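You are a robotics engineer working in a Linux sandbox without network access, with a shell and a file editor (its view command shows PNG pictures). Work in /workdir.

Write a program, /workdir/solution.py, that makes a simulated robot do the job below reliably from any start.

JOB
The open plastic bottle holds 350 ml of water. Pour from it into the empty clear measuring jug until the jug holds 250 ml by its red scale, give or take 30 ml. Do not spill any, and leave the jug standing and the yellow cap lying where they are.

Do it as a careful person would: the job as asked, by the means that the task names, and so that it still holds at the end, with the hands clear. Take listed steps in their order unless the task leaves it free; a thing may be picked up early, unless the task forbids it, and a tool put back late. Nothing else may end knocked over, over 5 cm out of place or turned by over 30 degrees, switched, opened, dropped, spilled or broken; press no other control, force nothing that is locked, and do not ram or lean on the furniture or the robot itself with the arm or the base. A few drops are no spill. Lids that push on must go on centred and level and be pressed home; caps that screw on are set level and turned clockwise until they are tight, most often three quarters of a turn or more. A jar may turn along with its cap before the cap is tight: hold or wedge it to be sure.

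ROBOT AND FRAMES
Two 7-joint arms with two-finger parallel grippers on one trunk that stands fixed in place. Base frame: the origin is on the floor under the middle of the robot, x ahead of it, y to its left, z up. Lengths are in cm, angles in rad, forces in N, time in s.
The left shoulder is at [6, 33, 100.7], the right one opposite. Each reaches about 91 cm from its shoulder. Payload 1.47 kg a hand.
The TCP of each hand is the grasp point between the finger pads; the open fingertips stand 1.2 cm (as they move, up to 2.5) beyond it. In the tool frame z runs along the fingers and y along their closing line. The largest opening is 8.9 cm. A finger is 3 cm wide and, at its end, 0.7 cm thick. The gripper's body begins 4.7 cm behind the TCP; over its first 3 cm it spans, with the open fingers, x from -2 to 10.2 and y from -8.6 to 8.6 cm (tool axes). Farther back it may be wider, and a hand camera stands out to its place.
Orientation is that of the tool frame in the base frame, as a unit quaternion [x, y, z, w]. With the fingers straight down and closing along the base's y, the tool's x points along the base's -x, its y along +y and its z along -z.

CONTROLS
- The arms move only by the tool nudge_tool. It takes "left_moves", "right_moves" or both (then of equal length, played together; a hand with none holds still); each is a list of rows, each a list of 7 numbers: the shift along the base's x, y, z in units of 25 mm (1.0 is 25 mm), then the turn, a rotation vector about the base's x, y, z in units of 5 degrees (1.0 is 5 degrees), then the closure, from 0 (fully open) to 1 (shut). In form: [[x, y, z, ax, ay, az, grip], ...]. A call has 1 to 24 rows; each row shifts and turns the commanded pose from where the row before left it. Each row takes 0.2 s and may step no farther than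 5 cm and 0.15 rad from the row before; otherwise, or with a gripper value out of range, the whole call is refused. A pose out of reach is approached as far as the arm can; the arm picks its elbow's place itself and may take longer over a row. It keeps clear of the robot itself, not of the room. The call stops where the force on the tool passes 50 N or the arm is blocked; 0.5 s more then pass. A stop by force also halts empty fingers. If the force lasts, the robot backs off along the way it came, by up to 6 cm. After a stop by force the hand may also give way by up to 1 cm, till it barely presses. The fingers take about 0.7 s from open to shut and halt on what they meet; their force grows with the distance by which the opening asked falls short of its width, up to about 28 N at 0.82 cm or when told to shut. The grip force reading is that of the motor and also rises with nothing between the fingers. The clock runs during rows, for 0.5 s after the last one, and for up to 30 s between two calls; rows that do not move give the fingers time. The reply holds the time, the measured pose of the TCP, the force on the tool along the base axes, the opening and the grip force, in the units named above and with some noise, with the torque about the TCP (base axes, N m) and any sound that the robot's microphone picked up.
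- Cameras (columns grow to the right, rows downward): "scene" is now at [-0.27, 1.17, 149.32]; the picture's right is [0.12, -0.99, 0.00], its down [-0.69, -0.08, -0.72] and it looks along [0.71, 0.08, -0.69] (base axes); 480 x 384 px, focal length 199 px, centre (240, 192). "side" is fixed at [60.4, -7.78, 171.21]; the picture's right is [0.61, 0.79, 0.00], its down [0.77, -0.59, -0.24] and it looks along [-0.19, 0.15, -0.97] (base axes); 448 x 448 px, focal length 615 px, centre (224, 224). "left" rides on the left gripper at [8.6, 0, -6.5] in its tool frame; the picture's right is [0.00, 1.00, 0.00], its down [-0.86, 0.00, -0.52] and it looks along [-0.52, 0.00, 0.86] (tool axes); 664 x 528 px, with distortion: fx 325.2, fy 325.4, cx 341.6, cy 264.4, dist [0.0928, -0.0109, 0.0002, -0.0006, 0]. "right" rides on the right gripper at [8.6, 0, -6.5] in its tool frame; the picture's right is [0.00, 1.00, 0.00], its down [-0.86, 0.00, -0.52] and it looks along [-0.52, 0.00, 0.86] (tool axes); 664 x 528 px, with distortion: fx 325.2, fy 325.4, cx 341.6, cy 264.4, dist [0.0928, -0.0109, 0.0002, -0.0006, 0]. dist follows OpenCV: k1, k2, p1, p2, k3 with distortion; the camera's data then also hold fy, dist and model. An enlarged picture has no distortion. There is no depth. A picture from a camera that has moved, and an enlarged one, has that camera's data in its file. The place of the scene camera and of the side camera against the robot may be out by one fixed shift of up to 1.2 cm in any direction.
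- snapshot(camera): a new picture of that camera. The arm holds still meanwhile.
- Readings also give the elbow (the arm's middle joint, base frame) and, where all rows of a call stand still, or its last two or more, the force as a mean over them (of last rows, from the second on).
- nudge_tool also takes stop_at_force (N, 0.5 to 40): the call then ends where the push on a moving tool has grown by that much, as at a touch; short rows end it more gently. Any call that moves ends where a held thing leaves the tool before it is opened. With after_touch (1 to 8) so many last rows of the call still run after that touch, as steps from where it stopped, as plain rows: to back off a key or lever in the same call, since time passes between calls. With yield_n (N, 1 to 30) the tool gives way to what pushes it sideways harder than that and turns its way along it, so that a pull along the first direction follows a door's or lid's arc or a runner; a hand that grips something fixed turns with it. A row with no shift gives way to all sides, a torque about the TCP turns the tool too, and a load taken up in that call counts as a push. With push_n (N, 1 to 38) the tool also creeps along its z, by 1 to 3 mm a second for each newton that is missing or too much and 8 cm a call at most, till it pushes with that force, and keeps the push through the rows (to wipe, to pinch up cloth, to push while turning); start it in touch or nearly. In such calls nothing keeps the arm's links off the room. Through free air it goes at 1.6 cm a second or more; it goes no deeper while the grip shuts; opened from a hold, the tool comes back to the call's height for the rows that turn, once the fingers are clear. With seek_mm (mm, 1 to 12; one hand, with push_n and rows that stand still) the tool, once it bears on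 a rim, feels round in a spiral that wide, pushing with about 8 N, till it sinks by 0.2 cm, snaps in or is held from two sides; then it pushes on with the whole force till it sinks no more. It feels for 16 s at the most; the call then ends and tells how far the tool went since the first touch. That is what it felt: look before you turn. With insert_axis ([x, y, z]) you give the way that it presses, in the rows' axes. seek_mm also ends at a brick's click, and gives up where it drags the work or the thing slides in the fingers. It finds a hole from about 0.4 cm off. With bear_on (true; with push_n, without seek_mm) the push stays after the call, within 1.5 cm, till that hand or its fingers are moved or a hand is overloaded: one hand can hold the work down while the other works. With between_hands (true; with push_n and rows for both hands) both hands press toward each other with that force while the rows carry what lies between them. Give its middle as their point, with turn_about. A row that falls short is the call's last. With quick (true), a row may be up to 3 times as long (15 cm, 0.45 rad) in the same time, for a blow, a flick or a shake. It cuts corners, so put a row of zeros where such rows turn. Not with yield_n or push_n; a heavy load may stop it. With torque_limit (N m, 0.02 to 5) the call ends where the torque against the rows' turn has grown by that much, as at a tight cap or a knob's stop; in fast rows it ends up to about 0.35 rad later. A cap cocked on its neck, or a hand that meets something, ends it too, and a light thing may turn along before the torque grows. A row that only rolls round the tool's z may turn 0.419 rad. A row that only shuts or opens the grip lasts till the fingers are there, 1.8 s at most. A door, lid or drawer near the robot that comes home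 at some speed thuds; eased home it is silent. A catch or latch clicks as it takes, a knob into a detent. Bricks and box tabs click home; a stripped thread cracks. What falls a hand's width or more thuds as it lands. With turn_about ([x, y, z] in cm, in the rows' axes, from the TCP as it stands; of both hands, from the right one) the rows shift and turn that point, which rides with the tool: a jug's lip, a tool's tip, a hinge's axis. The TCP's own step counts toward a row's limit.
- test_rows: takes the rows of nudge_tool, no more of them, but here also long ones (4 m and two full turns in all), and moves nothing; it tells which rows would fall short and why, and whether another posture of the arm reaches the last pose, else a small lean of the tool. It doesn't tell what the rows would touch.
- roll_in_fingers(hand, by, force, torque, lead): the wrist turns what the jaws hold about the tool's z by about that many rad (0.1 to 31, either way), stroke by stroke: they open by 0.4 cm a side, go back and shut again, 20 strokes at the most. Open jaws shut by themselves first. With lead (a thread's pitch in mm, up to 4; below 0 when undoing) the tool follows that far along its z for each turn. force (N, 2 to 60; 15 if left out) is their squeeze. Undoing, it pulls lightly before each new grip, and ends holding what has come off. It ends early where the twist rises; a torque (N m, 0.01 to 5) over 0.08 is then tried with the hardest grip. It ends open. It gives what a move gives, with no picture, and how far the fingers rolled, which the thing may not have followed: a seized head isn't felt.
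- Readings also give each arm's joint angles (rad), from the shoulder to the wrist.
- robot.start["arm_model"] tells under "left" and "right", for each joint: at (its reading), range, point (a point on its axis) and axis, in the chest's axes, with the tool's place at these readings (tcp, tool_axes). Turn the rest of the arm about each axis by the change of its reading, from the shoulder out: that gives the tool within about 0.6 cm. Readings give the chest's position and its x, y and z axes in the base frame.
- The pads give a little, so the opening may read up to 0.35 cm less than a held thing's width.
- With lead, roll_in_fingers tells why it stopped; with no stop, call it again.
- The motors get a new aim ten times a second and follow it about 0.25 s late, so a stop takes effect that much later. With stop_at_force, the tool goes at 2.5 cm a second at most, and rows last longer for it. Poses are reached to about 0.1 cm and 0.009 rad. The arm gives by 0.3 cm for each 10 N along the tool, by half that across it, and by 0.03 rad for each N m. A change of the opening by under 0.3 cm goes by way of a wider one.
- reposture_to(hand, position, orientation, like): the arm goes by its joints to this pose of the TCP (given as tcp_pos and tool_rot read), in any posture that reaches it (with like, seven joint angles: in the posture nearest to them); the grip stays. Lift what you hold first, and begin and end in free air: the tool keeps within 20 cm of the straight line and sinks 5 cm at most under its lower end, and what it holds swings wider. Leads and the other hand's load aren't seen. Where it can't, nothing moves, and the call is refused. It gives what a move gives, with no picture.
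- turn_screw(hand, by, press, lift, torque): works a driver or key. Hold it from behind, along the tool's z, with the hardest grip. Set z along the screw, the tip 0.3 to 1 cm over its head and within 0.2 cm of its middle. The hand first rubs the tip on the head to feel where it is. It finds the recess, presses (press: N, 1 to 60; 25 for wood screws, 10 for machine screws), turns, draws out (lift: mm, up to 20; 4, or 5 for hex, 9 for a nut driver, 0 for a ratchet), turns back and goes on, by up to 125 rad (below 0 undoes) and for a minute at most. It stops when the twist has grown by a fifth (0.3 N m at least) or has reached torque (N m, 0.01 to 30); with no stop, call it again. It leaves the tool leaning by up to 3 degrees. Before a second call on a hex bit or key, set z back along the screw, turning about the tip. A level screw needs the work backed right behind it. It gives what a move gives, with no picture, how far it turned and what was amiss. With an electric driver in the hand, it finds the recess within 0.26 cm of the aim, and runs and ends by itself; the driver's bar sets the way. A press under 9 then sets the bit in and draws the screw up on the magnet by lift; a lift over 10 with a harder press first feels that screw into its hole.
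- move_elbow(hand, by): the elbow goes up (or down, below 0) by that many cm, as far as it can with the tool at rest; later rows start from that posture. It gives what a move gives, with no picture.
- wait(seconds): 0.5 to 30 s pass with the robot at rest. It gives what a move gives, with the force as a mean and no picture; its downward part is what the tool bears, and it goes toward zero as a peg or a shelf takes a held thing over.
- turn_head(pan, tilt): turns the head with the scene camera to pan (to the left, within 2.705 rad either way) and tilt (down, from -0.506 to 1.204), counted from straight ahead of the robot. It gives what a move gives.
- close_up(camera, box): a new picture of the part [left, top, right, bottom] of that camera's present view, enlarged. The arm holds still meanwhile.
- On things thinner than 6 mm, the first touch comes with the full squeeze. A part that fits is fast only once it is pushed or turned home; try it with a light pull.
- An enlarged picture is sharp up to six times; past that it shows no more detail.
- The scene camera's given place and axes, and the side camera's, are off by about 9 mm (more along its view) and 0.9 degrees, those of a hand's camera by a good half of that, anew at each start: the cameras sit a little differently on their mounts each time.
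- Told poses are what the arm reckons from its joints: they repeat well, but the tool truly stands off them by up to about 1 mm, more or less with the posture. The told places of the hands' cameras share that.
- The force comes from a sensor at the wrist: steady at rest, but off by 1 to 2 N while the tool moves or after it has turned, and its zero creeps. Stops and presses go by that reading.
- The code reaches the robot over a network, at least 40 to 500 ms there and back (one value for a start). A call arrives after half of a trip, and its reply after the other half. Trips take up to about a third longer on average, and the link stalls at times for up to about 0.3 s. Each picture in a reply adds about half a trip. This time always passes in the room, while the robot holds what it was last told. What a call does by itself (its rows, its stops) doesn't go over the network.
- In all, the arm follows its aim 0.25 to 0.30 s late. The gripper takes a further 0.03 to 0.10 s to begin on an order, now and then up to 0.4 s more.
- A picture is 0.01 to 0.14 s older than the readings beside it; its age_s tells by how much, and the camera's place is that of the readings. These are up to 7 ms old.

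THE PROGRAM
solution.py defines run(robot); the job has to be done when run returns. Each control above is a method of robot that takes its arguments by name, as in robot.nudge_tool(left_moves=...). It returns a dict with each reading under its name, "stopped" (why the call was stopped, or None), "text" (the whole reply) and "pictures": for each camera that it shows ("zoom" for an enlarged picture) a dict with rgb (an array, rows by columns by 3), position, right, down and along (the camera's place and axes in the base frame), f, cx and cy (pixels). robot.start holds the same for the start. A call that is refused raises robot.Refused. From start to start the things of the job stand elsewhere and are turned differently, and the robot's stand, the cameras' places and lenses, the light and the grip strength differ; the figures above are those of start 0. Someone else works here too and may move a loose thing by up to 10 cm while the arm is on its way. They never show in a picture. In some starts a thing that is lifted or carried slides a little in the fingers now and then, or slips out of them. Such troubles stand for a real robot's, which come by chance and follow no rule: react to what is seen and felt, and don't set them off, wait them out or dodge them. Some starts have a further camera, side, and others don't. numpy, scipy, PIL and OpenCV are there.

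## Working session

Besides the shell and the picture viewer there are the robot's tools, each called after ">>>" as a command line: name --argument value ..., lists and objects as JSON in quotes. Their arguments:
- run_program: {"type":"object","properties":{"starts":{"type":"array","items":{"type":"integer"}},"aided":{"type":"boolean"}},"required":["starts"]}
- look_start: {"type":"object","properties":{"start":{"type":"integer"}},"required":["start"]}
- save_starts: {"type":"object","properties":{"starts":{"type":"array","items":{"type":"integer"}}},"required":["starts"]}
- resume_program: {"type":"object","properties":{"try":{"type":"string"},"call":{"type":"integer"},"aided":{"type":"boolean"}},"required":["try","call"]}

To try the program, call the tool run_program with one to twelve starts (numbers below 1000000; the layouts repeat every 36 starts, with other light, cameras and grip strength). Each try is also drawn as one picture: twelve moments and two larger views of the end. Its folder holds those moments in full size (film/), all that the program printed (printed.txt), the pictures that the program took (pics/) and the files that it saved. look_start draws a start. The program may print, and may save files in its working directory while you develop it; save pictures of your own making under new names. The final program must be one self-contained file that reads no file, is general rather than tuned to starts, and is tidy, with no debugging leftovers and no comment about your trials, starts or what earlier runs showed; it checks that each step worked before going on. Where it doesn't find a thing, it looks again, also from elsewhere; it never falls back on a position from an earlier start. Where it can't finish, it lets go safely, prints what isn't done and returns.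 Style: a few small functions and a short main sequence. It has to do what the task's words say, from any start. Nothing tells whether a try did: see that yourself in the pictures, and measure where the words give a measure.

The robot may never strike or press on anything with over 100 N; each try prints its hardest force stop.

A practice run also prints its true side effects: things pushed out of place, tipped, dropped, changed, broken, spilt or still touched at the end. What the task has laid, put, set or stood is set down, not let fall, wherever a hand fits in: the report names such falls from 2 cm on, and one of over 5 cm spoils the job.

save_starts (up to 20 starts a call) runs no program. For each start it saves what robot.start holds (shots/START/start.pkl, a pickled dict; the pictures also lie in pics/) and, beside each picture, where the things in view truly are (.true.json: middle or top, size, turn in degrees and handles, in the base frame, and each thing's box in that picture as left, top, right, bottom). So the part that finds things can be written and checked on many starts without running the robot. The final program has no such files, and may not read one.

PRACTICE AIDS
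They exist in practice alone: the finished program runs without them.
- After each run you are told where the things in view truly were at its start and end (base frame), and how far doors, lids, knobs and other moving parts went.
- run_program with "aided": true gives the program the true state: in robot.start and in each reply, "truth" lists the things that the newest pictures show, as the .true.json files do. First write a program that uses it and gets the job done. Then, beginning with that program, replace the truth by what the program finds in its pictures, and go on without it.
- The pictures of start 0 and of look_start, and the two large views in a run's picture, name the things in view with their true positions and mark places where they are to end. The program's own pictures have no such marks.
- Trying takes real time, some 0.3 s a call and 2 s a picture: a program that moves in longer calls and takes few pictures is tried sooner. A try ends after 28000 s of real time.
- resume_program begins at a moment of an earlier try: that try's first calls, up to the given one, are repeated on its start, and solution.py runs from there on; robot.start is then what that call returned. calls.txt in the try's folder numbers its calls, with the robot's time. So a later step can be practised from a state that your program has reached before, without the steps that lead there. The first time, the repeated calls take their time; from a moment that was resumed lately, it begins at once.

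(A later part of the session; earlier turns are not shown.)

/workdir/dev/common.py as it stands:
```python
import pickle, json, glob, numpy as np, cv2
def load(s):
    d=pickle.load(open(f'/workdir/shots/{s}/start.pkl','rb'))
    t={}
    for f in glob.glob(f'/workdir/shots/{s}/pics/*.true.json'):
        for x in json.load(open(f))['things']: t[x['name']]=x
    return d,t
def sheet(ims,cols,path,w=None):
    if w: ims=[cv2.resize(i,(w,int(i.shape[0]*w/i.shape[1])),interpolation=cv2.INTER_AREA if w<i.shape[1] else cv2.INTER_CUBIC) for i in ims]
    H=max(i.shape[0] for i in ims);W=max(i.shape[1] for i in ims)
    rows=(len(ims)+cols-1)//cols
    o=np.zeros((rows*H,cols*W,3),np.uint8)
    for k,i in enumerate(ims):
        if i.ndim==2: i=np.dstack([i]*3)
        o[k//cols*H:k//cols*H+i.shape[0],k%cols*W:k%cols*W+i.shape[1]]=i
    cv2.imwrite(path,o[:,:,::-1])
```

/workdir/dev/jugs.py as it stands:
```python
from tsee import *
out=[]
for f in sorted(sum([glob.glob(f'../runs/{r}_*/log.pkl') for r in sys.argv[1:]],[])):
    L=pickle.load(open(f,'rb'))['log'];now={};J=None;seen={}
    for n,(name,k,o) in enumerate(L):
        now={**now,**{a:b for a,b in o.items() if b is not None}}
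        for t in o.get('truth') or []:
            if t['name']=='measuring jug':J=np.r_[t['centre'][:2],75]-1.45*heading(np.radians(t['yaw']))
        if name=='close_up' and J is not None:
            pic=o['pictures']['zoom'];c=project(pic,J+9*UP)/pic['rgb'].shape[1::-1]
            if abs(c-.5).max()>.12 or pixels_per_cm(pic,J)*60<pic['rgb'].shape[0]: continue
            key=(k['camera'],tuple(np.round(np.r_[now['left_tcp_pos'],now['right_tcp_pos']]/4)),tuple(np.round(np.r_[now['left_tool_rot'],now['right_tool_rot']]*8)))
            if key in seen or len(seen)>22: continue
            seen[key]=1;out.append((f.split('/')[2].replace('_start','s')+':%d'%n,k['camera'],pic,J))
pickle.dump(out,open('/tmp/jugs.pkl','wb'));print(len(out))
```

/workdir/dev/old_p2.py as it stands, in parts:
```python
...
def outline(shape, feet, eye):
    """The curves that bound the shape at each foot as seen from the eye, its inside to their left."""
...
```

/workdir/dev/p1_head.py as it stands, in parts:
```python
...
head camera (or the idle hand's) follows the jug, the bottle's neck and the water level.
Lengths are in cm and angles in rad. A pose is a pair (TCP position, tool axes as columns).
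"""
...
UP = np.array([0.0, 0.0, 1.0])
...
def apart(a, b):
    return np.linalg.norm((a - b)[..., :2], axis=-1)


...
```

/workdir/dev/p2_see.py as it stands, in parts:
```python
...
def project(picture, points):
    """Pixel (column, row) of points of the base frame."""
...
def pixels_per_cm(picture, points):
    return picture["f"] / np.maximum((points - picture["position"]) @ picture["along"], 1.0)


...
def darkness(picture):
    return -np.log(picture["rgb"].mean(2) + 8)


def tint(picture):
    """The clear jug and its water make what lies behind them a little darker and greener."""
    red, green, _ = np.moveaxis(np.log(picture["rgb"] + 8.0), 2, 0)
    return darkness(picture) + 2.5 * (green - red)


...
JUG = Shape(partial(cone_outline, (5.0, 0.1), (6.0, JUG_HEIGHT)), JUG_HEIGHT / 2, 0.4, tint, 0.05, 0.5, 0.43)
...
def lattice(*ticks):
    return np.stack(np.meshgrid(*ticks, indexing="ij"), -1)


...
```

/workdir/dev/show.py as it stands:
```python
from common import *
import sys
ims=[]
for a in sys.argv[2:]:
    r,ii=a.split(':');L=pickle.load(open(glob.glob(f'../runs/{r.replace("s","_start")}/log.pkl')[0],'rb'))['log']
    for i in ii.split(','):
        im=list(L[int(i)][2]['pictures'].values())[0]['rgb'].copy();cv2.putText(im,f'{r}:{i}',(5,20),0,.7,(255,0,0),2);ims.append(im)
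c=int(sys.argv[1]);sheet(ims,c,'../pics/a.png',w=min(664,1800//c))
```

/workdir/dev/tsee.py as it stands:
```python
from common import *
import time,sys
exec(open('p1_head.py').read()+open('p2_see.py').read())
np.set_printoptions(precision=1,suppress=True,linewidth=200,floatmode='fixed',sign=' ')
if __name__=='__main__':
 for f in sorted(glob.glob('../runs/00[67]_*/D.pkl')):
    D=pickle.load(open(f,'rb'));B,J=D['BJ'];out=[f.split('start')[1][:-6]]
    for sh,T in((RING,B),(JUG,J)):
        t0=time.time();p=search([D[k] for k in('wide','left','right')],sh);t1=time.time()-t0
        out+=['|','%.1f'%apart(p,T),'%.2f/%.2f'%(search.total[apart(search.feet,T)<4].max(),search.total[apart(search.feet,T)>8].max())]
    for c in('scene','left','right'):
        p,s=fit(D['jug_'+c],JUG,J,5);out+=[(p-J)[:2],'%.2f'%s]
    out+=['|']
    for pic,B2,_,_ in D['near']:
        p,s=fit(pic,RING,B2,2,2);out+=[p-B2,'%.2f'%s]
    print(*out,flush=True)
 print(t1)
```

View /workdir/pics/a.png

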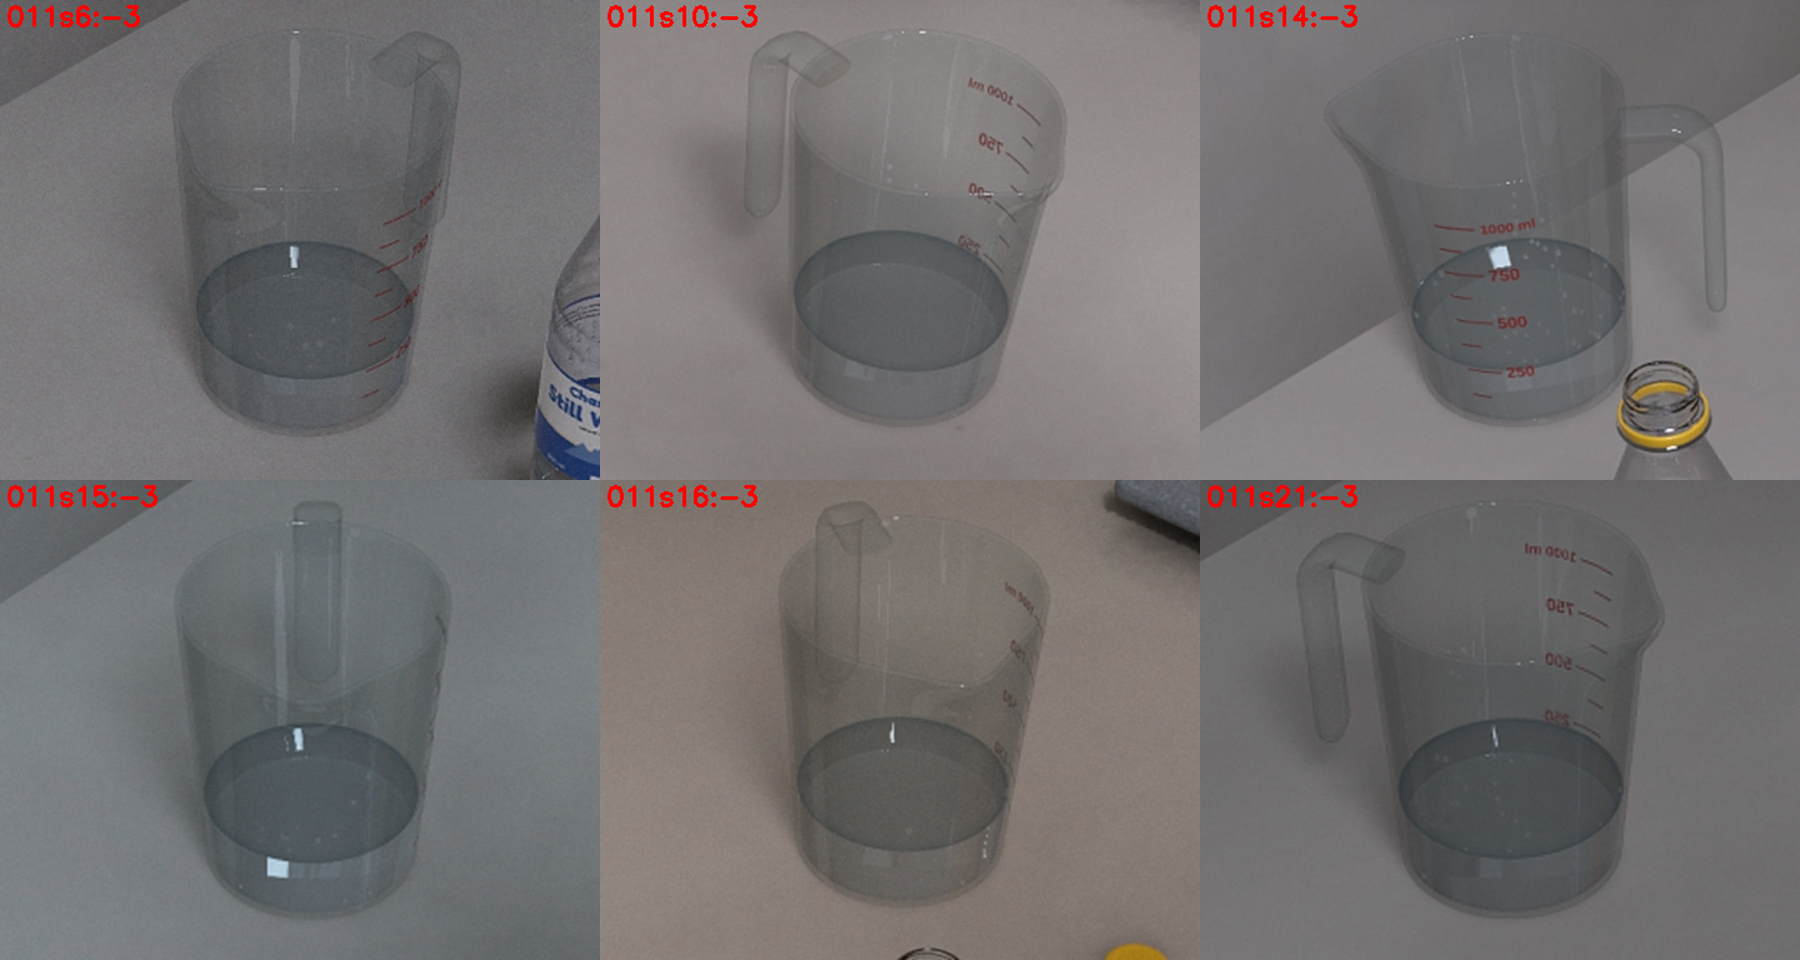

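>>> run_program --starts '[23,24,25,26,27,28,29,30,31,32,33,34]' --aided true

```text
start 23: the program ran to its end; ended at 205 s after 158 calls; force stops 0; side effects: none; picture: runs/012_start23/film.png
truly, at the start (base frame, cm): water bottle middle [58.2, 10.5, 85.6], turned -125.0 degrees; measuring jug middle [87.2, -1.6, 82.2], turned 72.0 degrees
truly, at the end (base frame, cm): water bottle middle [58.3, 10.6, 85.6], turned -125.0 degrees; measuring jug middle [87.2, -1.6, 82.2], turned 72.0 degrees
 13   6.2 plan_job right cost 0.70 yaw 0.69 [58.95 10.85] [87.46 -2.51]
   INHAND 24 [0.5 0.1 0.1] 0
Done: the jug was last seen to hold 241 ml of the 250 ml asked for.
levels 175 210 220 227 236 243 241 q4 1.13 FINAL 243 -1 245

start 24: the program ran to its end; ended at 133 s after 157 calls; force stops 0; side effects: none; picture: runs/012_start24/film.png
truly, at the start (base frame, cm): water bottle middle [38.3, -4.9, 85.6], turned 90.0 degrees; measuring jug middle [84.0, 5.7, 82.2], turned -74.0 degrees
truly, at the end (base frame, cm): water bottle middle [38.4, -4.9, 85.6], turned 90.0 degrees; measuring jug middle [84.0, 5.7, 82.2], turned -74.0 degrees
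 13   4.8 plan_job left cost 0.41 yaw -1.35 [39.1  -4.67] [85.07  7.41]
   INHAND 23 [ 0.5 -0.1 -0. ] 0
Done: the jug was last seen to hold 248 ml of the 250 ml asked for.
levels 99 138 175 196 217 243 248 q4 1.26 FINAL 243 236 241

start 25: the program ran to its end; ended at 183 s after 181 calls; force stops 0; side effects: none; picture: runs/012_start25/film.png
truly, at the start (base frame, cm): water bottle middle [54.9, -8.5, 85.6], turned -61.0 degrees; measuring jug middle [76.1, -4.7, 82.2], turned -104.0 degrees; lid middle [58.3, -26.5, 75.6], turned -135.0 degrees
truly, at the end (base frame, cm): water bottle middle [54.5, -7.9, 85.6], turned -56.0 degrees; measuring jug middle [76.1, -4.7, 82.2], turned -104.0 degrees
 13   4.9 plan_job left cost 0.30 yaw -0.71 [55.2  -8.94] [76.69 -3.86]
   INHAND 23 [ 0.3 -0.1  0. ] 0
   INHAND 24 [ 0.3 -0.2 -2.8] 1
Trouble: the bottle has slid 2.8 cm in the fingers.
   INHAND 41 [ 0.3 -0.1  0.1] 0
   INHAND 64 [ 0.1 -0.1 -0.6] 13
   INHAND 135 [-0.3 -0.2 -2.1] 6
Done: the jug was last seen to hold 248 ml of the 250 ml asked for.
levels 199 229 234 236 241 245 248 q4 1.44 FINAL 248 255 252

start 26: the program ran to its end; ended at 136 s after 165 calls; force stops 0; side effects: none; picture: runs/012_start26/film.png
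truly, at the start (base frame, cm): water bottle middle [50.8, -10.0, 85.6], turned 24.0 degrees; measuring jug middle [91.9, 15.1, 82.2], turned 20.0 degrees
truly, at the end (base frame, cm): water bottle middle [51.1, -10.1, 85.6], turned 31.0 degrees; measuring jug middle [91.9, 15.1, 82.2], turned 20.0 degrees
 13   4.9 plan_job left cost 0.60 yaw -0.77 [ 50.74 -10.33] [90.3  14.46]
   INHAND 23 [0.3 0.1 0. ] 0
   INHAND 130 [ 0.2  0.1 -0.5] 2
Done: the jug was last seen to hold 255 ml of the 250 ml asked for.
levels 192 220 224 234 241 252 255 q4 1.17 FINAL 252 262 255

start 27: the program ran to its end; ended at 210 s after 174 calls; force stops 0; side effects: none; picture: runs/012_start27/film.png
truly, at the start (base frame, cm): water bottle middle [55.2, -20.6, 85.6], turned 19.0 degrees; measuring jug middle [77.9, 3.1, 82.2], turned -144.0 degrees
truly, at the end (base frame, cm): water bottle middle [55.6, -20.5, 85.6], turned 23.0 degrees; measuring jug middle [77.9, 3.1, 82.2], turned -144.0 degrees
 13   5.4 plan_job left cost 0.30 yaw -0.83 [ 55.46 -20.59] [79.42  4.24]
   INHAND 24 [ 0.3 -0.   0. ] 0
Done: the jug was last seen to hold 255 ml of the 250 ml asked for.
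levels 220 222 234 236 238 245 255 q4 1.47 FINAL 257 252 250

start 28: the program ran to its end; ended at 148 s after 162 calls; force stops 0; side effects: none; picture: runs/012_start28/film.png
truly, at the start (base frame, cm): water bottle middle [64.4, -2.5, 85.6], turned 45.0 degrees; measuring jug middle [90.3, 12.9, 82.2], turned 49.0 degrees; lid middle [60.2, -17.8, 75.6], turned -135.0 degrees
truly, at the end (base frame, cm): water bottle middle [64.7, -2.3, 85.6], turned 45.0 degrees; measuring jug middle [90.3, 12.9, 82.2], turned 49.0 degrees
 13   4.9 plan_job left cost 0.74 yaw -0.54 [65.47 -2.85] [91.01 11.68]
   INHAND 24 [ 0.7 -0.   0.1] 0
Done: the jug was last seen to hold 248 ml of the 250 ml asked for.
levels 199 224 227 231 236 243 248 q4 1.15 FINAL 250 252 260

start 29: the program ran to its end; ended at 806 s after 838 calls; force stops 0; side effects: none; picture: runs/012_start29/film.png
truly, at the start (base frame, cm): water bottle middle [58.1, 0.6, 85.6], turned 85.0 degrees; measuring jug middle [75.3, 12.3, 82.2], turned -103.0 degrees
truly, at the end (base frame, cm): water bottle middle [58.3, 0.8, 85.6], turned 87.0 degrees; measuring jug middle [75.3, 12.3, 82.2], turned -103.0 degrees
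 13   4.5 plan_job right cost 0.02 yaw 0.57 [58.46  0.99] [76.08 14.07]
   INHAND 23 [ 0.2 -0.   0. ] 0
Trouble: the jug and its water are not seen under the bottle's mouth.
 82  71.3 plan_job right cost 0.04 yaw 0.58 [58.49  1.12] [76.22 14.2 ]
Trouble: the jug and its water are not seen under the bottle's mouth.
153 139.8 plan_job right cost 0.03 yaw 0.58 [58.66  1.19] [76.17 14.03]
Trouble: the jug and its water are not seen under the bottle's mouth.
221 206.4 plan_job right cost 0.02 yaw 0.58 [58.65  1.4 ] [76.12 14.03]
Trouble: the jug and its water are not seen under the bottle's mouth.
295 277.4 plan_job right cost 0.03 yaw 0.58 [58.44  1.06] [76.1  14.17]
Trouble: the jug and its water are not seen under the bottle's mouth.
368 347.1 plan_job right cost 0.03 yaw 0.58 [58.54  1.16] [76.18 14.14]
Trouble: the jug and its water are not seen under the bottle's mouth.
436 412.9 plan_job right cost 0.03 yaw 0.58 [58.68  1.14] [76.19 14.13]
Trouble: the jug and its water are not seen under the bottle's mouth.
506 480.5 plan_job right cost 0.03 yaw 0.58 [58.52  1.06] [76.17 14.08]
Trouble: the jug is out of this hand's reach.
560 532.3 plan_job right cost 0.01 yaw 0.57 [58.81  1.14] [75.89 14.03]
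Trouble: the jug and its water are not seen under the bottle's mouth.
630 598.9 plan_job right cost 0.03 yaw 0.58 [58.62  1.16] [76.17 14.15]
Trouble: the jug and its water are not seen under the bottle's mouth.
702 669.2 plan_job right cost 0.02 yaw 0.58 [58.73  1.35] [76.1  14.09]
Trouble: the jug and its water are not seen under the bottle's mouth.
770 735.8 plan_job right cost 0.04 yaw 0.57 [58.69  1.03] [76.23 14.1 ]
Trouble: the jug and its water are not seen under the bottle's mouth.
Not done: the jug was last seen to hold 0 ml of the 250 ml asked for.

start 30: the program ran to its end; ended at 173 s after 171 calls; force stops 0; side effects: none; picture: runs/012_start30/film.png
truly, at the start (base frame, cm): water bottle middle [35.5, -14.8, 85.6], turned -143.0 degrees; measuring jug middle [88.6, 3.1, 82.2], turned -85.0 degrees
truly, at the end (base frame, cm): water bottle middle [35.9, -14.4, 85.6], turned -149.0 degrees; measuring jug middle [88.6, 3.1, 82.2], turned -85.0 degrees
 13   5.1 plan_job left cost 0.60 yaw -0.77 [ 35.77 -15.06] [89.76  4.16]
   INHAND 23 [ 0.6  0.  -0. ] 0
   INHAND 45 [ 0.4 -0.  -0.9] 4
   INHAND 138 [ 0.2 -0.  -1.4] 2
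Done: the jug was last seen to hold 250 ml of the 250 ml asked for.
levels 178 187 224 234 238 248 250 q4 1.03 FINAL 250 255 260

start 31: the program ran to its end; ended at 162 s after 162 calls; force stops 0; side effects: none; picture: runs/012_start31/film.png
truly, at the start (base frame, cm): water bottle middle [71.0, -2.8, 85.6], turned -44.0 degrees; measuring jug middle [78.7, 20.0, 82.2], turned -43.0 degrees
truly, at the end (base frame, cm): water bottle middle [71.0, -3.2, 85.6], turned -44.0 degrees; measuring jug middle [78.7, 20.0, 82.2], turned -43.0 degrees
 13   4.9 plan_job left cost 1.10 yaw -0.50 [70.91 -2.71] [77.65 20.98]
   INHAND 24 [ 0.4 -0.  -0. ] 0
Done: the jug was last seen to hold 243 ml of the 250 ml asked for.
levels 168 196 231 234 234 243 243 q4 1.85 FINAL 243 241 248

start 32: the program ran to its end; ended at 183 s after 174 calls; force stops 0; side effects: none; picture: runs/012_start32/film.png
truly, at the start (base frame, cm): water bottle middle [63.6, -22.1, 85.6], turned 138.0 degrees; measuring jug middle [81.9, 15.4, 82.2], turned -52.0 degrees
truly, at the end (base frame, cm): water bottle middle [63.5, -22.6, 85.6], turned 136.0 degrees; measuring jug middle [81.9, 15.4, 82.2], turned -52.0 degrees
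 13   5.4 plan_job left cost 0.30 yaw -0.76 [ 64.29 -21.94] [82.35 16.9 ]
   INHAND 24 [ 0.3  0.  -0. ] 0
Done: the jug was last seen to hold 245 ml of the 250 ml asked for.
levels 168 189 227 236 238 243 245 q4 1.54 FINAL 248 245 255

start 33: the program ran to its end; ended at 115 s after 129 calls; force stops 0; side effects: none; picture: runs/012_start33/film.png
truly, at the start (base frame, cm): water bottle middle [71.5, -27.5, 85.6], turned -59.0 degrees; measuring jug middle [86.0, -3.9, 82.2], turned -133.0 degrees
truly, at the end (base frame, cm): water bottle middle [71.6, -27.6, 85.6], turned -70.0 degrees; measuring jug middle [86.0, -3.9, 82.2], turned -133.0 degrees
 13   5.0 plan_job right cost 0.57 yaw 0.08 [ 71.99 -27.52] [87.58 -2.75]
   INHAND 23 [0.  0.  0.1] 0
   INHAND 97 [-0.3  0.  -0.4] 1
Done: the jug was last seen to hold 248 ml of the 250 ml asked for.
levels 136 171 210 224 231 245 248 q4 1.04 FINAL 248 243 243

start 34: the program ran to its end; ended at 196 s after 155 calls; force stops 0; side effects: none; picture: runs/012_start34/film.png
truly, at the start (base frame, cm): water bottle middle [50.9, -1.1, 85.6], turned 69.0 degrees; measuring jug middle [90.2, 9.8, 82.2], turned 48.0 degrees; lid middle [60.2, -10.7, 75.6], turned -135.0 degrees
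truly, at the end (base frame, cm): water bottle middle [51.2, -1.0, 85.6], turned 82.0 degrees; measuring jug middle [90.2, 9.8, 82.2], turned 48.0 degrees
 13   5.3 plan_job left cost 0.59 yaw -0.41 [51.42 -2.04] [90.36  8.11]
   INHAND 23 [ 0.6 -0.1  0. ] 0
   INHAND 113 [ 0.  -0.1 -1.1] 4
   INHAND 132 [-0.  -0.2 -1.6] 4
Done: the jug was last seen to hold 243 ml of the 250 ml asked for.
levels 199 189 213 222 236 243 243 q4 1.07 FINAL 245 250 241
```

```bash
cd /workdir/dev; cut -c1-200 ../runs/012_start29/log.txt | head -60; grep -n -A40 "^506" ../runs/012_start29/log.txt | cut -c1-200 | tail -32
```

```text
  0   0.0 fit FING space 1.2 [ 0.    0.03 -0.74] 0.71 
  0   0.0 fit FING space 1.2 [-0.29  0.49 -0.11] 0.80 
  8   4.5 fit RING table 5 [57.53  1.63 75.  ] 0.74 
  9   4.5 fit RING table 5 [58.42  0.74 75.  ] 0.73 
 10   4.5 fit RING table 5 [58.84  1.   75.  ] 0.71 
 11   4.5 fit JUG table 5 [-0.07  0.29  0.  ] 0.43 
 12   4.5 fit JUG table 5 [0.56 0.2  0.  ] 0.58 
 13   4.5 fit JUG table 5 [0.56 0.55 0.  ] 0.45 
 13   4.5 plan_job right cost 0.02 yaw 0.57 [58.46  0.99] [76.08 14.07]
 15  13.6 fit JUG table 12 [0.81 0.5  0.  ] 0.50 
 16  13.6 fit RING table 6 [58.    0.79 75.  ] 0.52 
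 18  16.7 fit JUG table 12 [0.96 0.16 0.  ] 0.52 
 19  16.7 fit RING space 1.4 [58.34  0.87 74.85] 0.65 
 21  18.8 fit RING view 1.4 [58.29  0.8  74.92] 0.74 
   INHAND 23 [ 0.2 -0.   0. ] 0
 25  24.1 see_hold [ 0.4  0.  10.4] 6.0 [-0.3 -0.4 -3.8] [57.93  0.63 88.88] [ 0.57  0.72  0.    2.27 -0.   -1.21 -0.  ]
 26  24.1 fit JUG table 12 [0.52 0.04 0.  ] 0.53 
 28  25.9 see_hold [ 0.4  0.  10.4] 6.0 [-0.4 -0.3 -3.7] [63.7  -1.05 88.96] [ 0.52  0.78 -0.02  2.12 -0.   -1.11  0.02]
 30  27.4 see_hold [ 0.4  0.  10.4] 6.0 [-0.4 -0.2 -4. ] [69.49 -2.65 88.88] [ 0.48  0.85 -0.04  1.94  0.02 -1.01  0.02]
 32  28.9 see_hold [ 0.4  0.  10.4] 6.0 [ 0.  -0.2 -3.7] [75.2  -4.33 88.97] [ 0.46  0.94 -0.06  1.73  0.07 -0.89  0.02]
 34  30.5 see_hold [ 0.4  0.  10.4] 6.0 [ 0.2 -0.2 -3.8] [80.9  -5.98 89.03] [ 0.43  1.06 -0.08  1.48  0.12 -0.75  0.  ]
 35  30.5 fit JUG table 12 [11.86 12.04  0.  ] 0.31 MISS
 36  30.5 fit JUG table 12 [0.68 0.66 0.  ] 0.48 
 38  32.7 see_hold [ 0.4  0.  10.4] 6.0 [-0.2 -0.4 -3.6] [81.8  -3.77 90.8 ] [ 0.52  1.07 -0.19  1.4   0.14 -0.68 -0.15]
 40  34.2 see_hold [ 0.4  0.  10.4] 6.0 [ 0.4 -0.3 -4.1] [82.37 -2.09 92.17] [ 0.57  1.1  -0.28  1.35  0.11 -0.65 -0.27]
 42  35.8 see_hold [ 0.4  0.  10.4] 6.0 [-0.3 -0.2 -4. ] [82.59 -0.4  93.21] [ 0.62  1.13 -0.37  1.29  0.09 -0.63 -0.39]
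 44  37.4 see_hold [ 0.4  0.  10.4] 6.0 [ 0.1 -0.2 -3.6] [82.86  1.15 93.84] [ 0.67  1.18 -0.46  1.22  0.08 -0.62 -0.5 ]
 46  38.9 see_hold [ 0.4  0.  10.4] 6.0 [ 0.2 -0.2 -3.9] [82.93  2.76 93.88] [ 0.68  1.26 -0.55  1.13  0.05 -0.64 -0.61]
 51  46.3 see_hold [ 0.4  0.  10.4] 6.0 [ 0.1  0.1 -3.7] [81.06 -5.32 89.13] [ 0.44  1.07 -0.08  1.46  0.14 -0.74 -0.02]
 52  46.3 fit JUG table 12 [ -0.58 -11.25   0.  ] 0.33 MISS
 53  46.3 fit JUG table 12 [0.54 0.32 0.  ] 0.46 
 55  48.1 see_hold [ 0.4  0.  10.4] 6.0 [-0.1 -0.3 -3.5] [81.1  -5.4  88.95] [ 0.44  1.08 -0.08  1.45  0.15 -0.74 -0.01]
 57  49.6 see_hold [ 0.4  0.  10.4] 6.0 [-0.1 -0.1 -3.8] [75.23 -3.98 88.99] [ 0.46  0.95 -0.04  1.72  0.08 -0.89  0.  ]
 59  51.3 see_hold [ 0.4  0.  10.4] 6.0 [ 0.  -0.1 -3.4] [69.54 -2.34 89.02] [ 0.48  0.85 -0.02  1.93  0.04 -1.    0.  ]
 61  52.8 see_hold [ 0.4  0.  10.4] 6.0 [ 0.1 -0.1 -3.7] [63.78 -0.92 89.07] [ 0.51  0.78  0.    2.11  0.02 -1.11 -0.01]
 63  54.5 see_hold [ 0.4  0.  10.4] 6.0 [ 0.1 -0.4 -3.5] [57.99  0.56 88.97] [ 0.54  0.72  0.03  2.27 -0.01 -1.21 -0.02]
 64  54.5 see_hold [ 0.4  0.  10.4] 6.0 [ 0.1 -0.4 -3.5] [57.99  0.56 88.97] [ 0.54  0.72  0.03  2.27 -0.01 -1.21 -0.02]
 65  54.5 fit JUG table 12 [ 0.09 -0.06  0.  ] 0.47 
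   STOP 67 nudge_tool stopped in row 18 (right hand): the force on the tool changed by as much as was asked; the commanded pose now lies on the row's line, as far along as 
 77  71.3 fit RING table 5 [57.56  1.77 75.  ] 0.75 
 78  71.3 fit RING table 5 [58.44  0.86 75.  ] 0.74 
 79  71.3 fit RING table 5 [58.87  1.14 75.  ] 0.71 
 80  71.3 fit JUG table 5 [0.35 0.41 0.  ] 0.43 MISS
 81  71.3 fit JUG table 5 [0.56 0.32 0.  ] 0.60 
 82  71.3 fit JUG table 5 [0.61 0.65 0.  ] 0.54 
 82  71.3 plan_job right cost 0.04 yaw 0.58 [58.49  1.12] [76.22 14.2 ]
 84  80.7 fit JUG table 12 [-0.06  0.17 -0.  ] 0.48 
 85  80.7 fit RING table 6 [58.    0.89 75.  ] 0.54 
 87  83.8 fit JUG table 12 [-0.2   0.22 -0.  ] 0.48 
 88  83.8 fit RING space 1.4 [58.15  0.86 74.98] 0.66 
 90  85.7 fit RING view 1.4 [58.18  0.81 75.  ] 0.72 
 94  90.9 see_hold [ 0.4  0.  10.4] 6.04 [-0.1  0.  -3.6] [57.87  0.57 88.97] [ 0.55  0.71  0.03  2.27 -0.   -1.2  -0.02]
 95  90.9 fit JUG table 12 [ 0.29  0.1  -0.  ] 0.50 
 97  92.9 see_hold [ 0.4  0.  10.4] 6.04 [ 0.1  0.1 -4.1] [63.67 -1.07 88.97] [ 0.5   0.77  0.01  2.12 -0.   -1.11 -0.  ]
 99  94.5 see_hold [ 0.4  0.  10.4] 6.04 [ 0.  0. -4.] [69.28 -2.69 88.99] [ 0.47  0.84 -0.01  1.95  0.03 -1.    0.  ]
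101  96.1 see_hold [ 0.4  0.  10.4] 6.04 [-0.1  0.2 -3.9] [75.01 -4.32 88.9 ] [ 0.44  0.94 -0.03  1.74  0.07 -0.9  -0.01]
103  97.6 see_hold [ 0.4  0.  10.4] 6.04 [ 0.   0.  -3.8] [80.84 -5.9  89.09] [ 0.42  1.06 -0.06  1.48  0.12 -0.76 -0.02]
104  97.6 fit JUG table 12 [  0.05 -12.44  -0.  ] 0.33 MISS
105  97.6 fit JUG table 12 [ 0.77  0.59 -0.  ] 0.50 
107  99.8 see_hold [ 0.4  0.  10.4] 6.04 [-0.1 -0.2 -4. ] [81.83 -3.71 90.73] [ 0.5   1.08 -0.16  1.4   0.15 -0.69 -0.17]
277-523 503.4 see_hold [ 0.4  0.  10.4] 6.04 [ 0.2 -0.4 -3.6] [69.3  -2.46 88.96] [ 0.48  0.84 -0.03  1.94  0.04 -1.    0.  ]
278-525 505.1 see_hold [ 0.4  0.  10.4] 6.04 [ 0.3 -0.8 -4.2] [75.23 -4.08 88.93] [ 0.45  0.95 -0.04  1.72  0.06 -0.89  0.01]
279-527 506.7 see_hold [ 0.4  0.  10.4] 6.04 [ 0.2 -0.2 -3.8] [80.93 -5.53 89.  ] [ 0.43  1.06 -0.07  1.47  0.12 -0.74 -0.01]
280-528 506.7 fit JUG table 12 [11.41 12.09  0.  ] 0.46 
281-529 506.7 see_hold [ 0.4  0.  10.4] 6.04 [ 0.2 -0.2 -3.8] [80.93 -5.53 89.  ] [ 0.43  1.06 -0.07  1.47  0.12 -0.74 -0.01]
282-530 506.7 fit JUG table 12 [ 8.07 11.63  0.  ] 0.35 MISS
283-531 506.7 fit JUG table 12 [0.71 0.77 0.  ] 0.45 
284-533 509.2 see_hold [ 0.4  0.  10.4] 6.04 [ 0.3 -0.3 -4. ] [80.92 -5.49 89.04] [ 0.44  1.07 -0.08  1.46  0.14 -0.75 -0.02]
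285-535 510.8 see_hold [ 0.4  0.  10.4] 6.04 [ 0.2 -0.1 -3.9] [75.12 -4.06 89.06] [ 0.44  0.94 -0.04  1.73  0.04 -0.89  0.01]
286-537 512.3 see_hold [ 0.4  0.  10.4] 6.04 [ 0.2 -0.3 -3.9] [69.45 -2.53 88.96] [ 0.47  0.85 -0.02  1.94  0.02 -1.    0.01]
287-539 513.8 see_hold [ 0.4  0.  10.4] 6.04 [ 0.3  0.  -3.7] [63.66 -0.84 89.09] [ 0.51  0.77  0.01  2.12  0.01 -1.1  -0.01]
288-541 515.3 see_hold [ 0.4  0.  10.4] 6.04 [ 0.4 -0.3 -3.5] [57.95  0.49 88.96] [ 0.54  0.72  0.04  2.27 -0.01 -1.21 -0.02]
289-542 515.3 see_hold [ 0.4  0.  10.4] 6.04 [ 0.4 -0.3 -3.5] [57.95  0.49 88.96] [ 0.54  0.72  0.04  2.27 -0.01 -1.21 -0.02]
290-543 515.3 fit JUG table 12 [0.67 0.19 0.  ] 0.58 
291-   STOP 545 nudge_tool stopped in row 17 (right hand): the force on the tool changed by as much as was asked; the commanded pose now lies on the row's line, as far along as 
292-555 532.3 fit RING table 5 [57.86  1.8  75.  ] 0.74 
293-556 532.3 fit RING table 5 [58.77  0.86 75.  ] 0.73 
294-557 532.3 fit RING table 5 [59.2   1.17 75.  ] 0.71 
295-558 532.3 fit JUG table 5 [-0.25  0.44  0.  ] 0.50 
296-559 532.3 fit JUG table 5 [0.47 0.27 0.  ] 0.63 
297-560 532.3 fit JUG table 5 [0.56 0.46 0.  ] 0.41 MISS
298-560 532.3 plan_job right cost 0.01 yaw 0.57 [58.81  1.14] [75.89 14.03]
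299-562 541.1 fit JUG table 12 [0.33 0.08 0.  ] 0.51 
300-563 541.1 fit RING table 6 [58.32  0.94 75.  ] 0.54 
301-565 544.2 fit JUG table 12 [1.06 0.02 0.  ] 0.53 
302-566 544.2 fit RING space 1.4 [58.43  0.87 75.  ] 0.66 
303-568 546.1 fit RING view 1.4 [58.46  0.82 75.  ] 0.72 
304-572 550.8 see_hold [ 0.4  0.  10.4] 6.04 [-0.1  0.2 -3.3] [58.14  0.58 88.91] [ 0.56  0.72  0.01  2.27 -0.01 -1.2  -0.01]
305-573 550.8 fit JUG table 12 [ 0.84 -0.04  0.  ] 0.52 
306-575 552.6 see_hold [ 0.4  0.  10.4] 6.04 [-0.2  0.4 -3.6] [62.77 -0.65 88.96] [ 0.52  0.76 -0.01  2.14 -0.   -1.12  0.01]
307-577 554.1 see_hold [ 0.4  0.  10.4] 6.04 [-0.3  0.1 -3.6] [67.33 -2.15 89.  ] [ 0.49  0.82 -0.02  2.01  0.01 -1.04  0.01]
308-579 555.6 see_hold [ 0.4  0.  10.4] 6.04 [-0.2  0.1 -3.5] [72.01 -3.35 88.95] [ 0.46  0.89 -0.04  1.85  0.04 -0.96  0.01]
```

```bash
cd /workdir/dev; python show.py 3 012s29:11,13,35,48,49,528
```

```text
(no output)
```

View /workdir/pics/a.png

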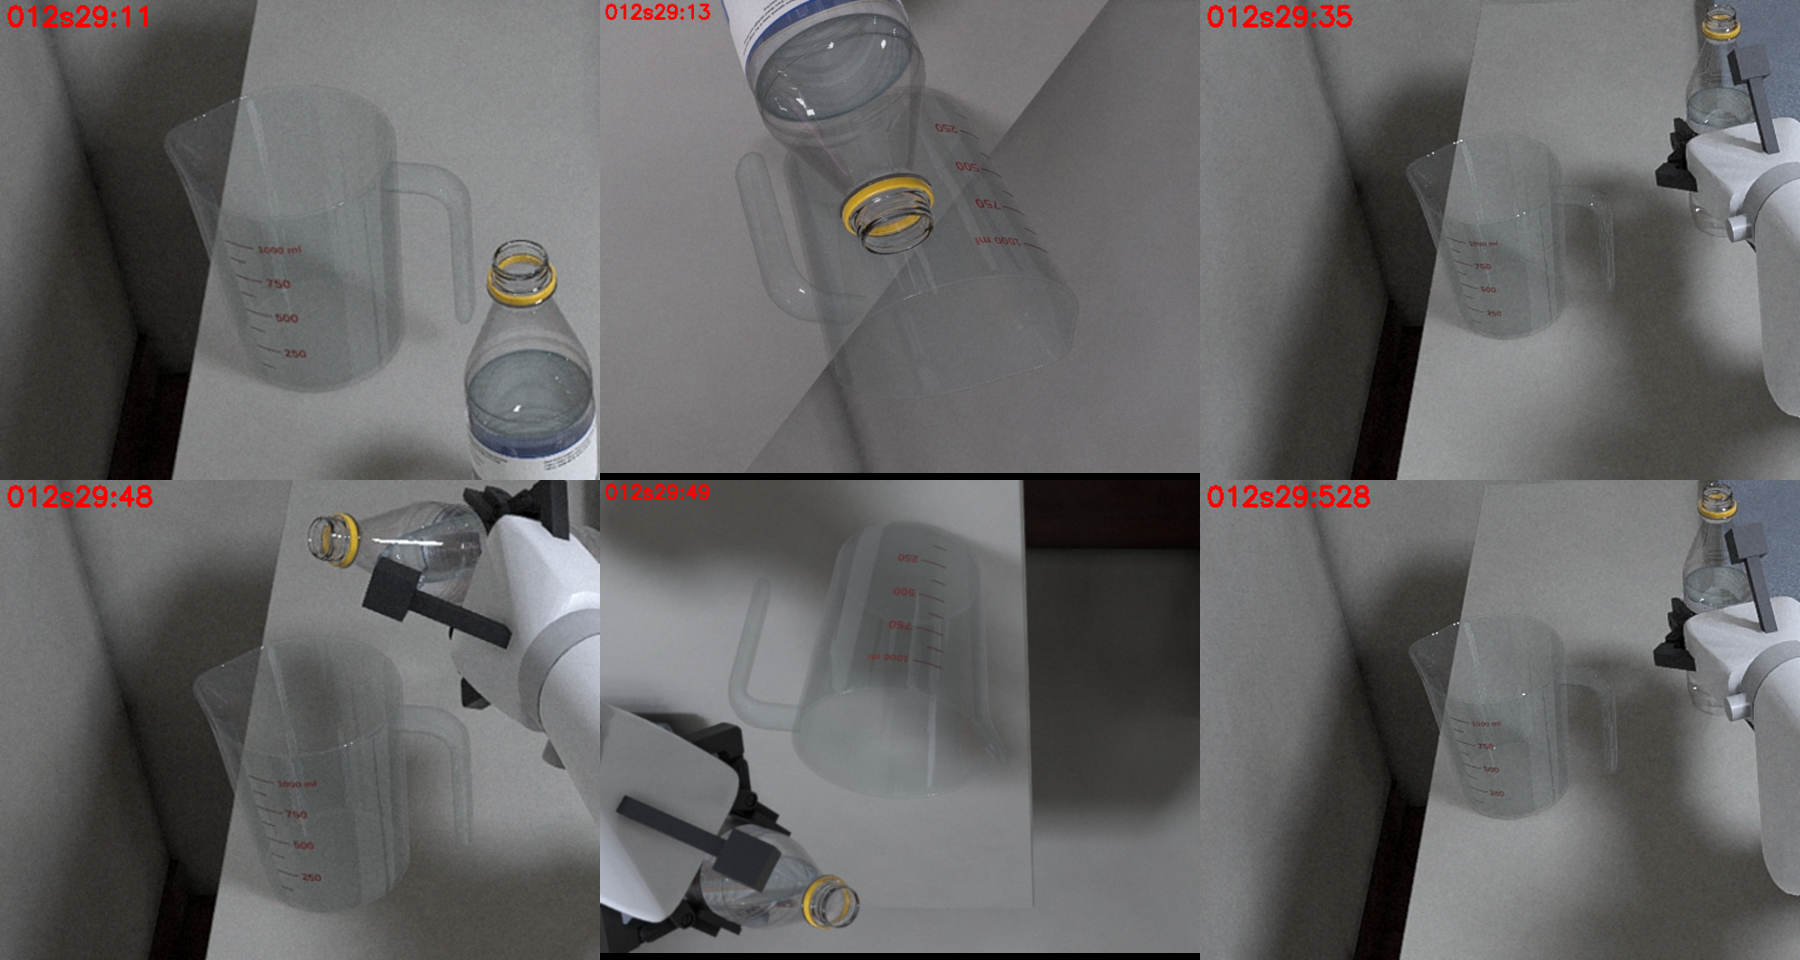

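```bash
cd /workdir/dev; sed -i 's/len(seen)>22/len(seen)>15/' jugs.py; python jugs.py 009 011 012; cat > j4.py <<'E'
import tsee
from tsee import *
np.set_printoptions(precision=2)
def edges(picture, scale, L=.4, sig=1.3, k=4., hp=4., eps=.002, g=0):
    image = (darkness(picture)*(1-g)+g*tint(picture)).astype(np.float32)
    image -= cv2.GaussianBlur(image,(0,0),hp)
    length=max(L*scale,3.);n=int(2*length)+1
    y,x=np.mgrid[-n:n+1,-n:n+1];maps=[]
    for a in np.arange(16)*np.pi/16:
        al,ac=x*np.cos(a)+y*np.sin(a),y*np.cos(a)-x*np.sin(a)
        K=ac*np.exp(-(ac/sig)**2/2-(al/length)**2/2)
        maps.append(abs(cv2.filter2D(image,-1,2*K/abs(K).sum())))
    maps=np.array(maps)
    cl=k*cv2.GaussianBlur(maps.mean(0),(0,0),length)+eps
    return maps**2/(maps**2+cl**2)
def like(picture,E,feet,reach):
    r=int(reach*np.median(pixels_per_cm(picture,feet+7*UP)))
    if r>0: E=np.array([cv2.blur(cv2.dilate(e,np.ones((2*r+1,)*2)),(r|1,r|1)) for e in E])
    out=[]
    for c in JUG.outline(feet,picture['position']):
        p=project(picture,c);m,al=(p[:,1:]+p[:,:-1])/2,np.diff(p,axis=1)
        d=np.round(np.arctan2(al[...,1],al[...,0])*16/np.pi)%16
        out.append(map_coordinates(E,[d,m[...,1],m[...,0]],order=0))
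    return np.hstack(out).mean(1)
def fit2(pic,E,foot,span,excl=None):
    for step in(.4,.1):
        t=np.arange(-round(span/step),round(span/step)+1)*step;feet=foot+lattice(t,t,[0]).reshape(-1,3)
        if excl is not None and step>.3: feet=feet[apart(feet,excl)>3]
        s=like(pic,E,feet,max(.6*step,.1));foot,span=feet[s.argmax()],1.5*step
    return foot,s.max()
if __name__=='__main__':
  D=pickle.load(open('/tmp/jugs.pkl','rb'));D=[d for i,d in enumerate(D) if i%3==0 or 's29' in d[0] or '009s10' in d[0]]
  for kw in eval(sys.argv[1]):
    R=[];t0=time.time()
    for name,cam,pic,J in D:
        E=edges(pic,pixels_per_cm(pic,J+7*UP),**kw);f,a=fit2(pic,E,J,2.8);f2,b=fit2(pic,E,J,12,f);R.append((a,b,apart(f2,f)))
    R=np.array(R);o=np.argsort(R[:,0])[:14]
    print(kw,'true',np.percentile(R[:,0],[2,5,10,25,50]),'false',np.percentile(R[:,1],[50,90,98,100]),'wins',(R[:,0]>R[:,1]).mean().round(3),'%.2fs'%((time.time()-t0)/len(D)))
    print('   ',*['%s %.2f'%(D[i][0],R[i,0]) for i in o],flush=True)
    print('   s29',R[[i for i,d in enumerate(D) if 's29' in d[0]],0])
E
python j4.py "[{},{'g':.4}]" & python j4.py "[{'L':.6},{'k':2.5}]"; wait
```

```text
484
{'L': 0.6} true [ 0.20  0.28  0.31  0.42  0.51] false [ 0.27  0.34  0.37  0.39] wins 0.984 0.32s
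    012s31:15 0.10 012s32:15 0.14 011s22:15 0.15 011s10:15 0.19 009s13:15 0.21 009s10:15 0.23 012s34:15 0.23 011s16:15 0.26 011s17:15 0.26 011s14:27 0.27 009s13:75 0.28 012s31:27 0.28 009s13:43 0.29 012s28:44 0.29
{} true [ 0.17  0.22  0.26  0.34  0.42] false [ 0.25  0.31  0.34  0.37] wins 0.984 0.32s
    012s31:15 0.09 012s32:15 0.12 011s22:15 0.14 011s10:15 0.17 009s13:15 0.18 012s34:15 0.19 009s10:15 0.19 011s17:15 0.20 011s16:15 0.21 012s28:44 0.22 011s14:27 0.23 012s34:43 0.23 012s31:27 0.23 009s10:213 0.24
   s29 [ 0.40  0.54  0.63  0.42  0.42  0.41  0.37  0.58  0.52  0.63  0.34  0.51  0.63  0.38  0.58  0.58]
{'k': 2.5} true [ 0.28  0.36  0.39  0.50  0.60] false [ 0.37  0.43  0.46  0.47] wins 0.984 0.26s
    012s31:15 0.16 012s32:15 0.22 011s22:15 0.25 011s10:15 0.28 009s13:15 0.28 012s34:15 0.30 009s10:15 0.30 011s17:15 0.33 011s16:15 0.34 012s28:44 0.36 009s10:213 0.37 012s31:27 0.37 012s34:43 0.37 011s14:27 0.37
   s29 [ 0.54  0.66  0.73  0.51  0.50  0.50  0.45  0.68  0.64  0.71  0.42  0.63  0.70  0.47  0.67  0.67]
   s29 [ 0.36  0.49  0.59  0.33  0.34  0.33  0.29  0.50  0.47  0.57  0.27  0.46  0.56  0.31  0.49  0.49]
{'g': 0.4} true [ 0.18  0.22  0.25  0.33  0.41] false [ 0.25  0.31  0.33  0.36] wins 0.984 0.27s
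    012s31:15 0.09 012s32:15 0.13 011s22:15 0.14 011s10:15 0.17 009s13:15 0.19 009s10:15 0.19 012s34:15 0.19 011s17:15 0.21 012s28:44 0.22 011s16:15 0.22 009s11:87 0.22 012s32:27 0.23 011s14:27 0.24 012s34:43 0.24
   s29 [ 0.33  0.47  0.58  0.33  0.33  0.31  0.28  0.49  0.44  0.53  0.26  0.46  0.54  0.30  0.48  0.48]
```

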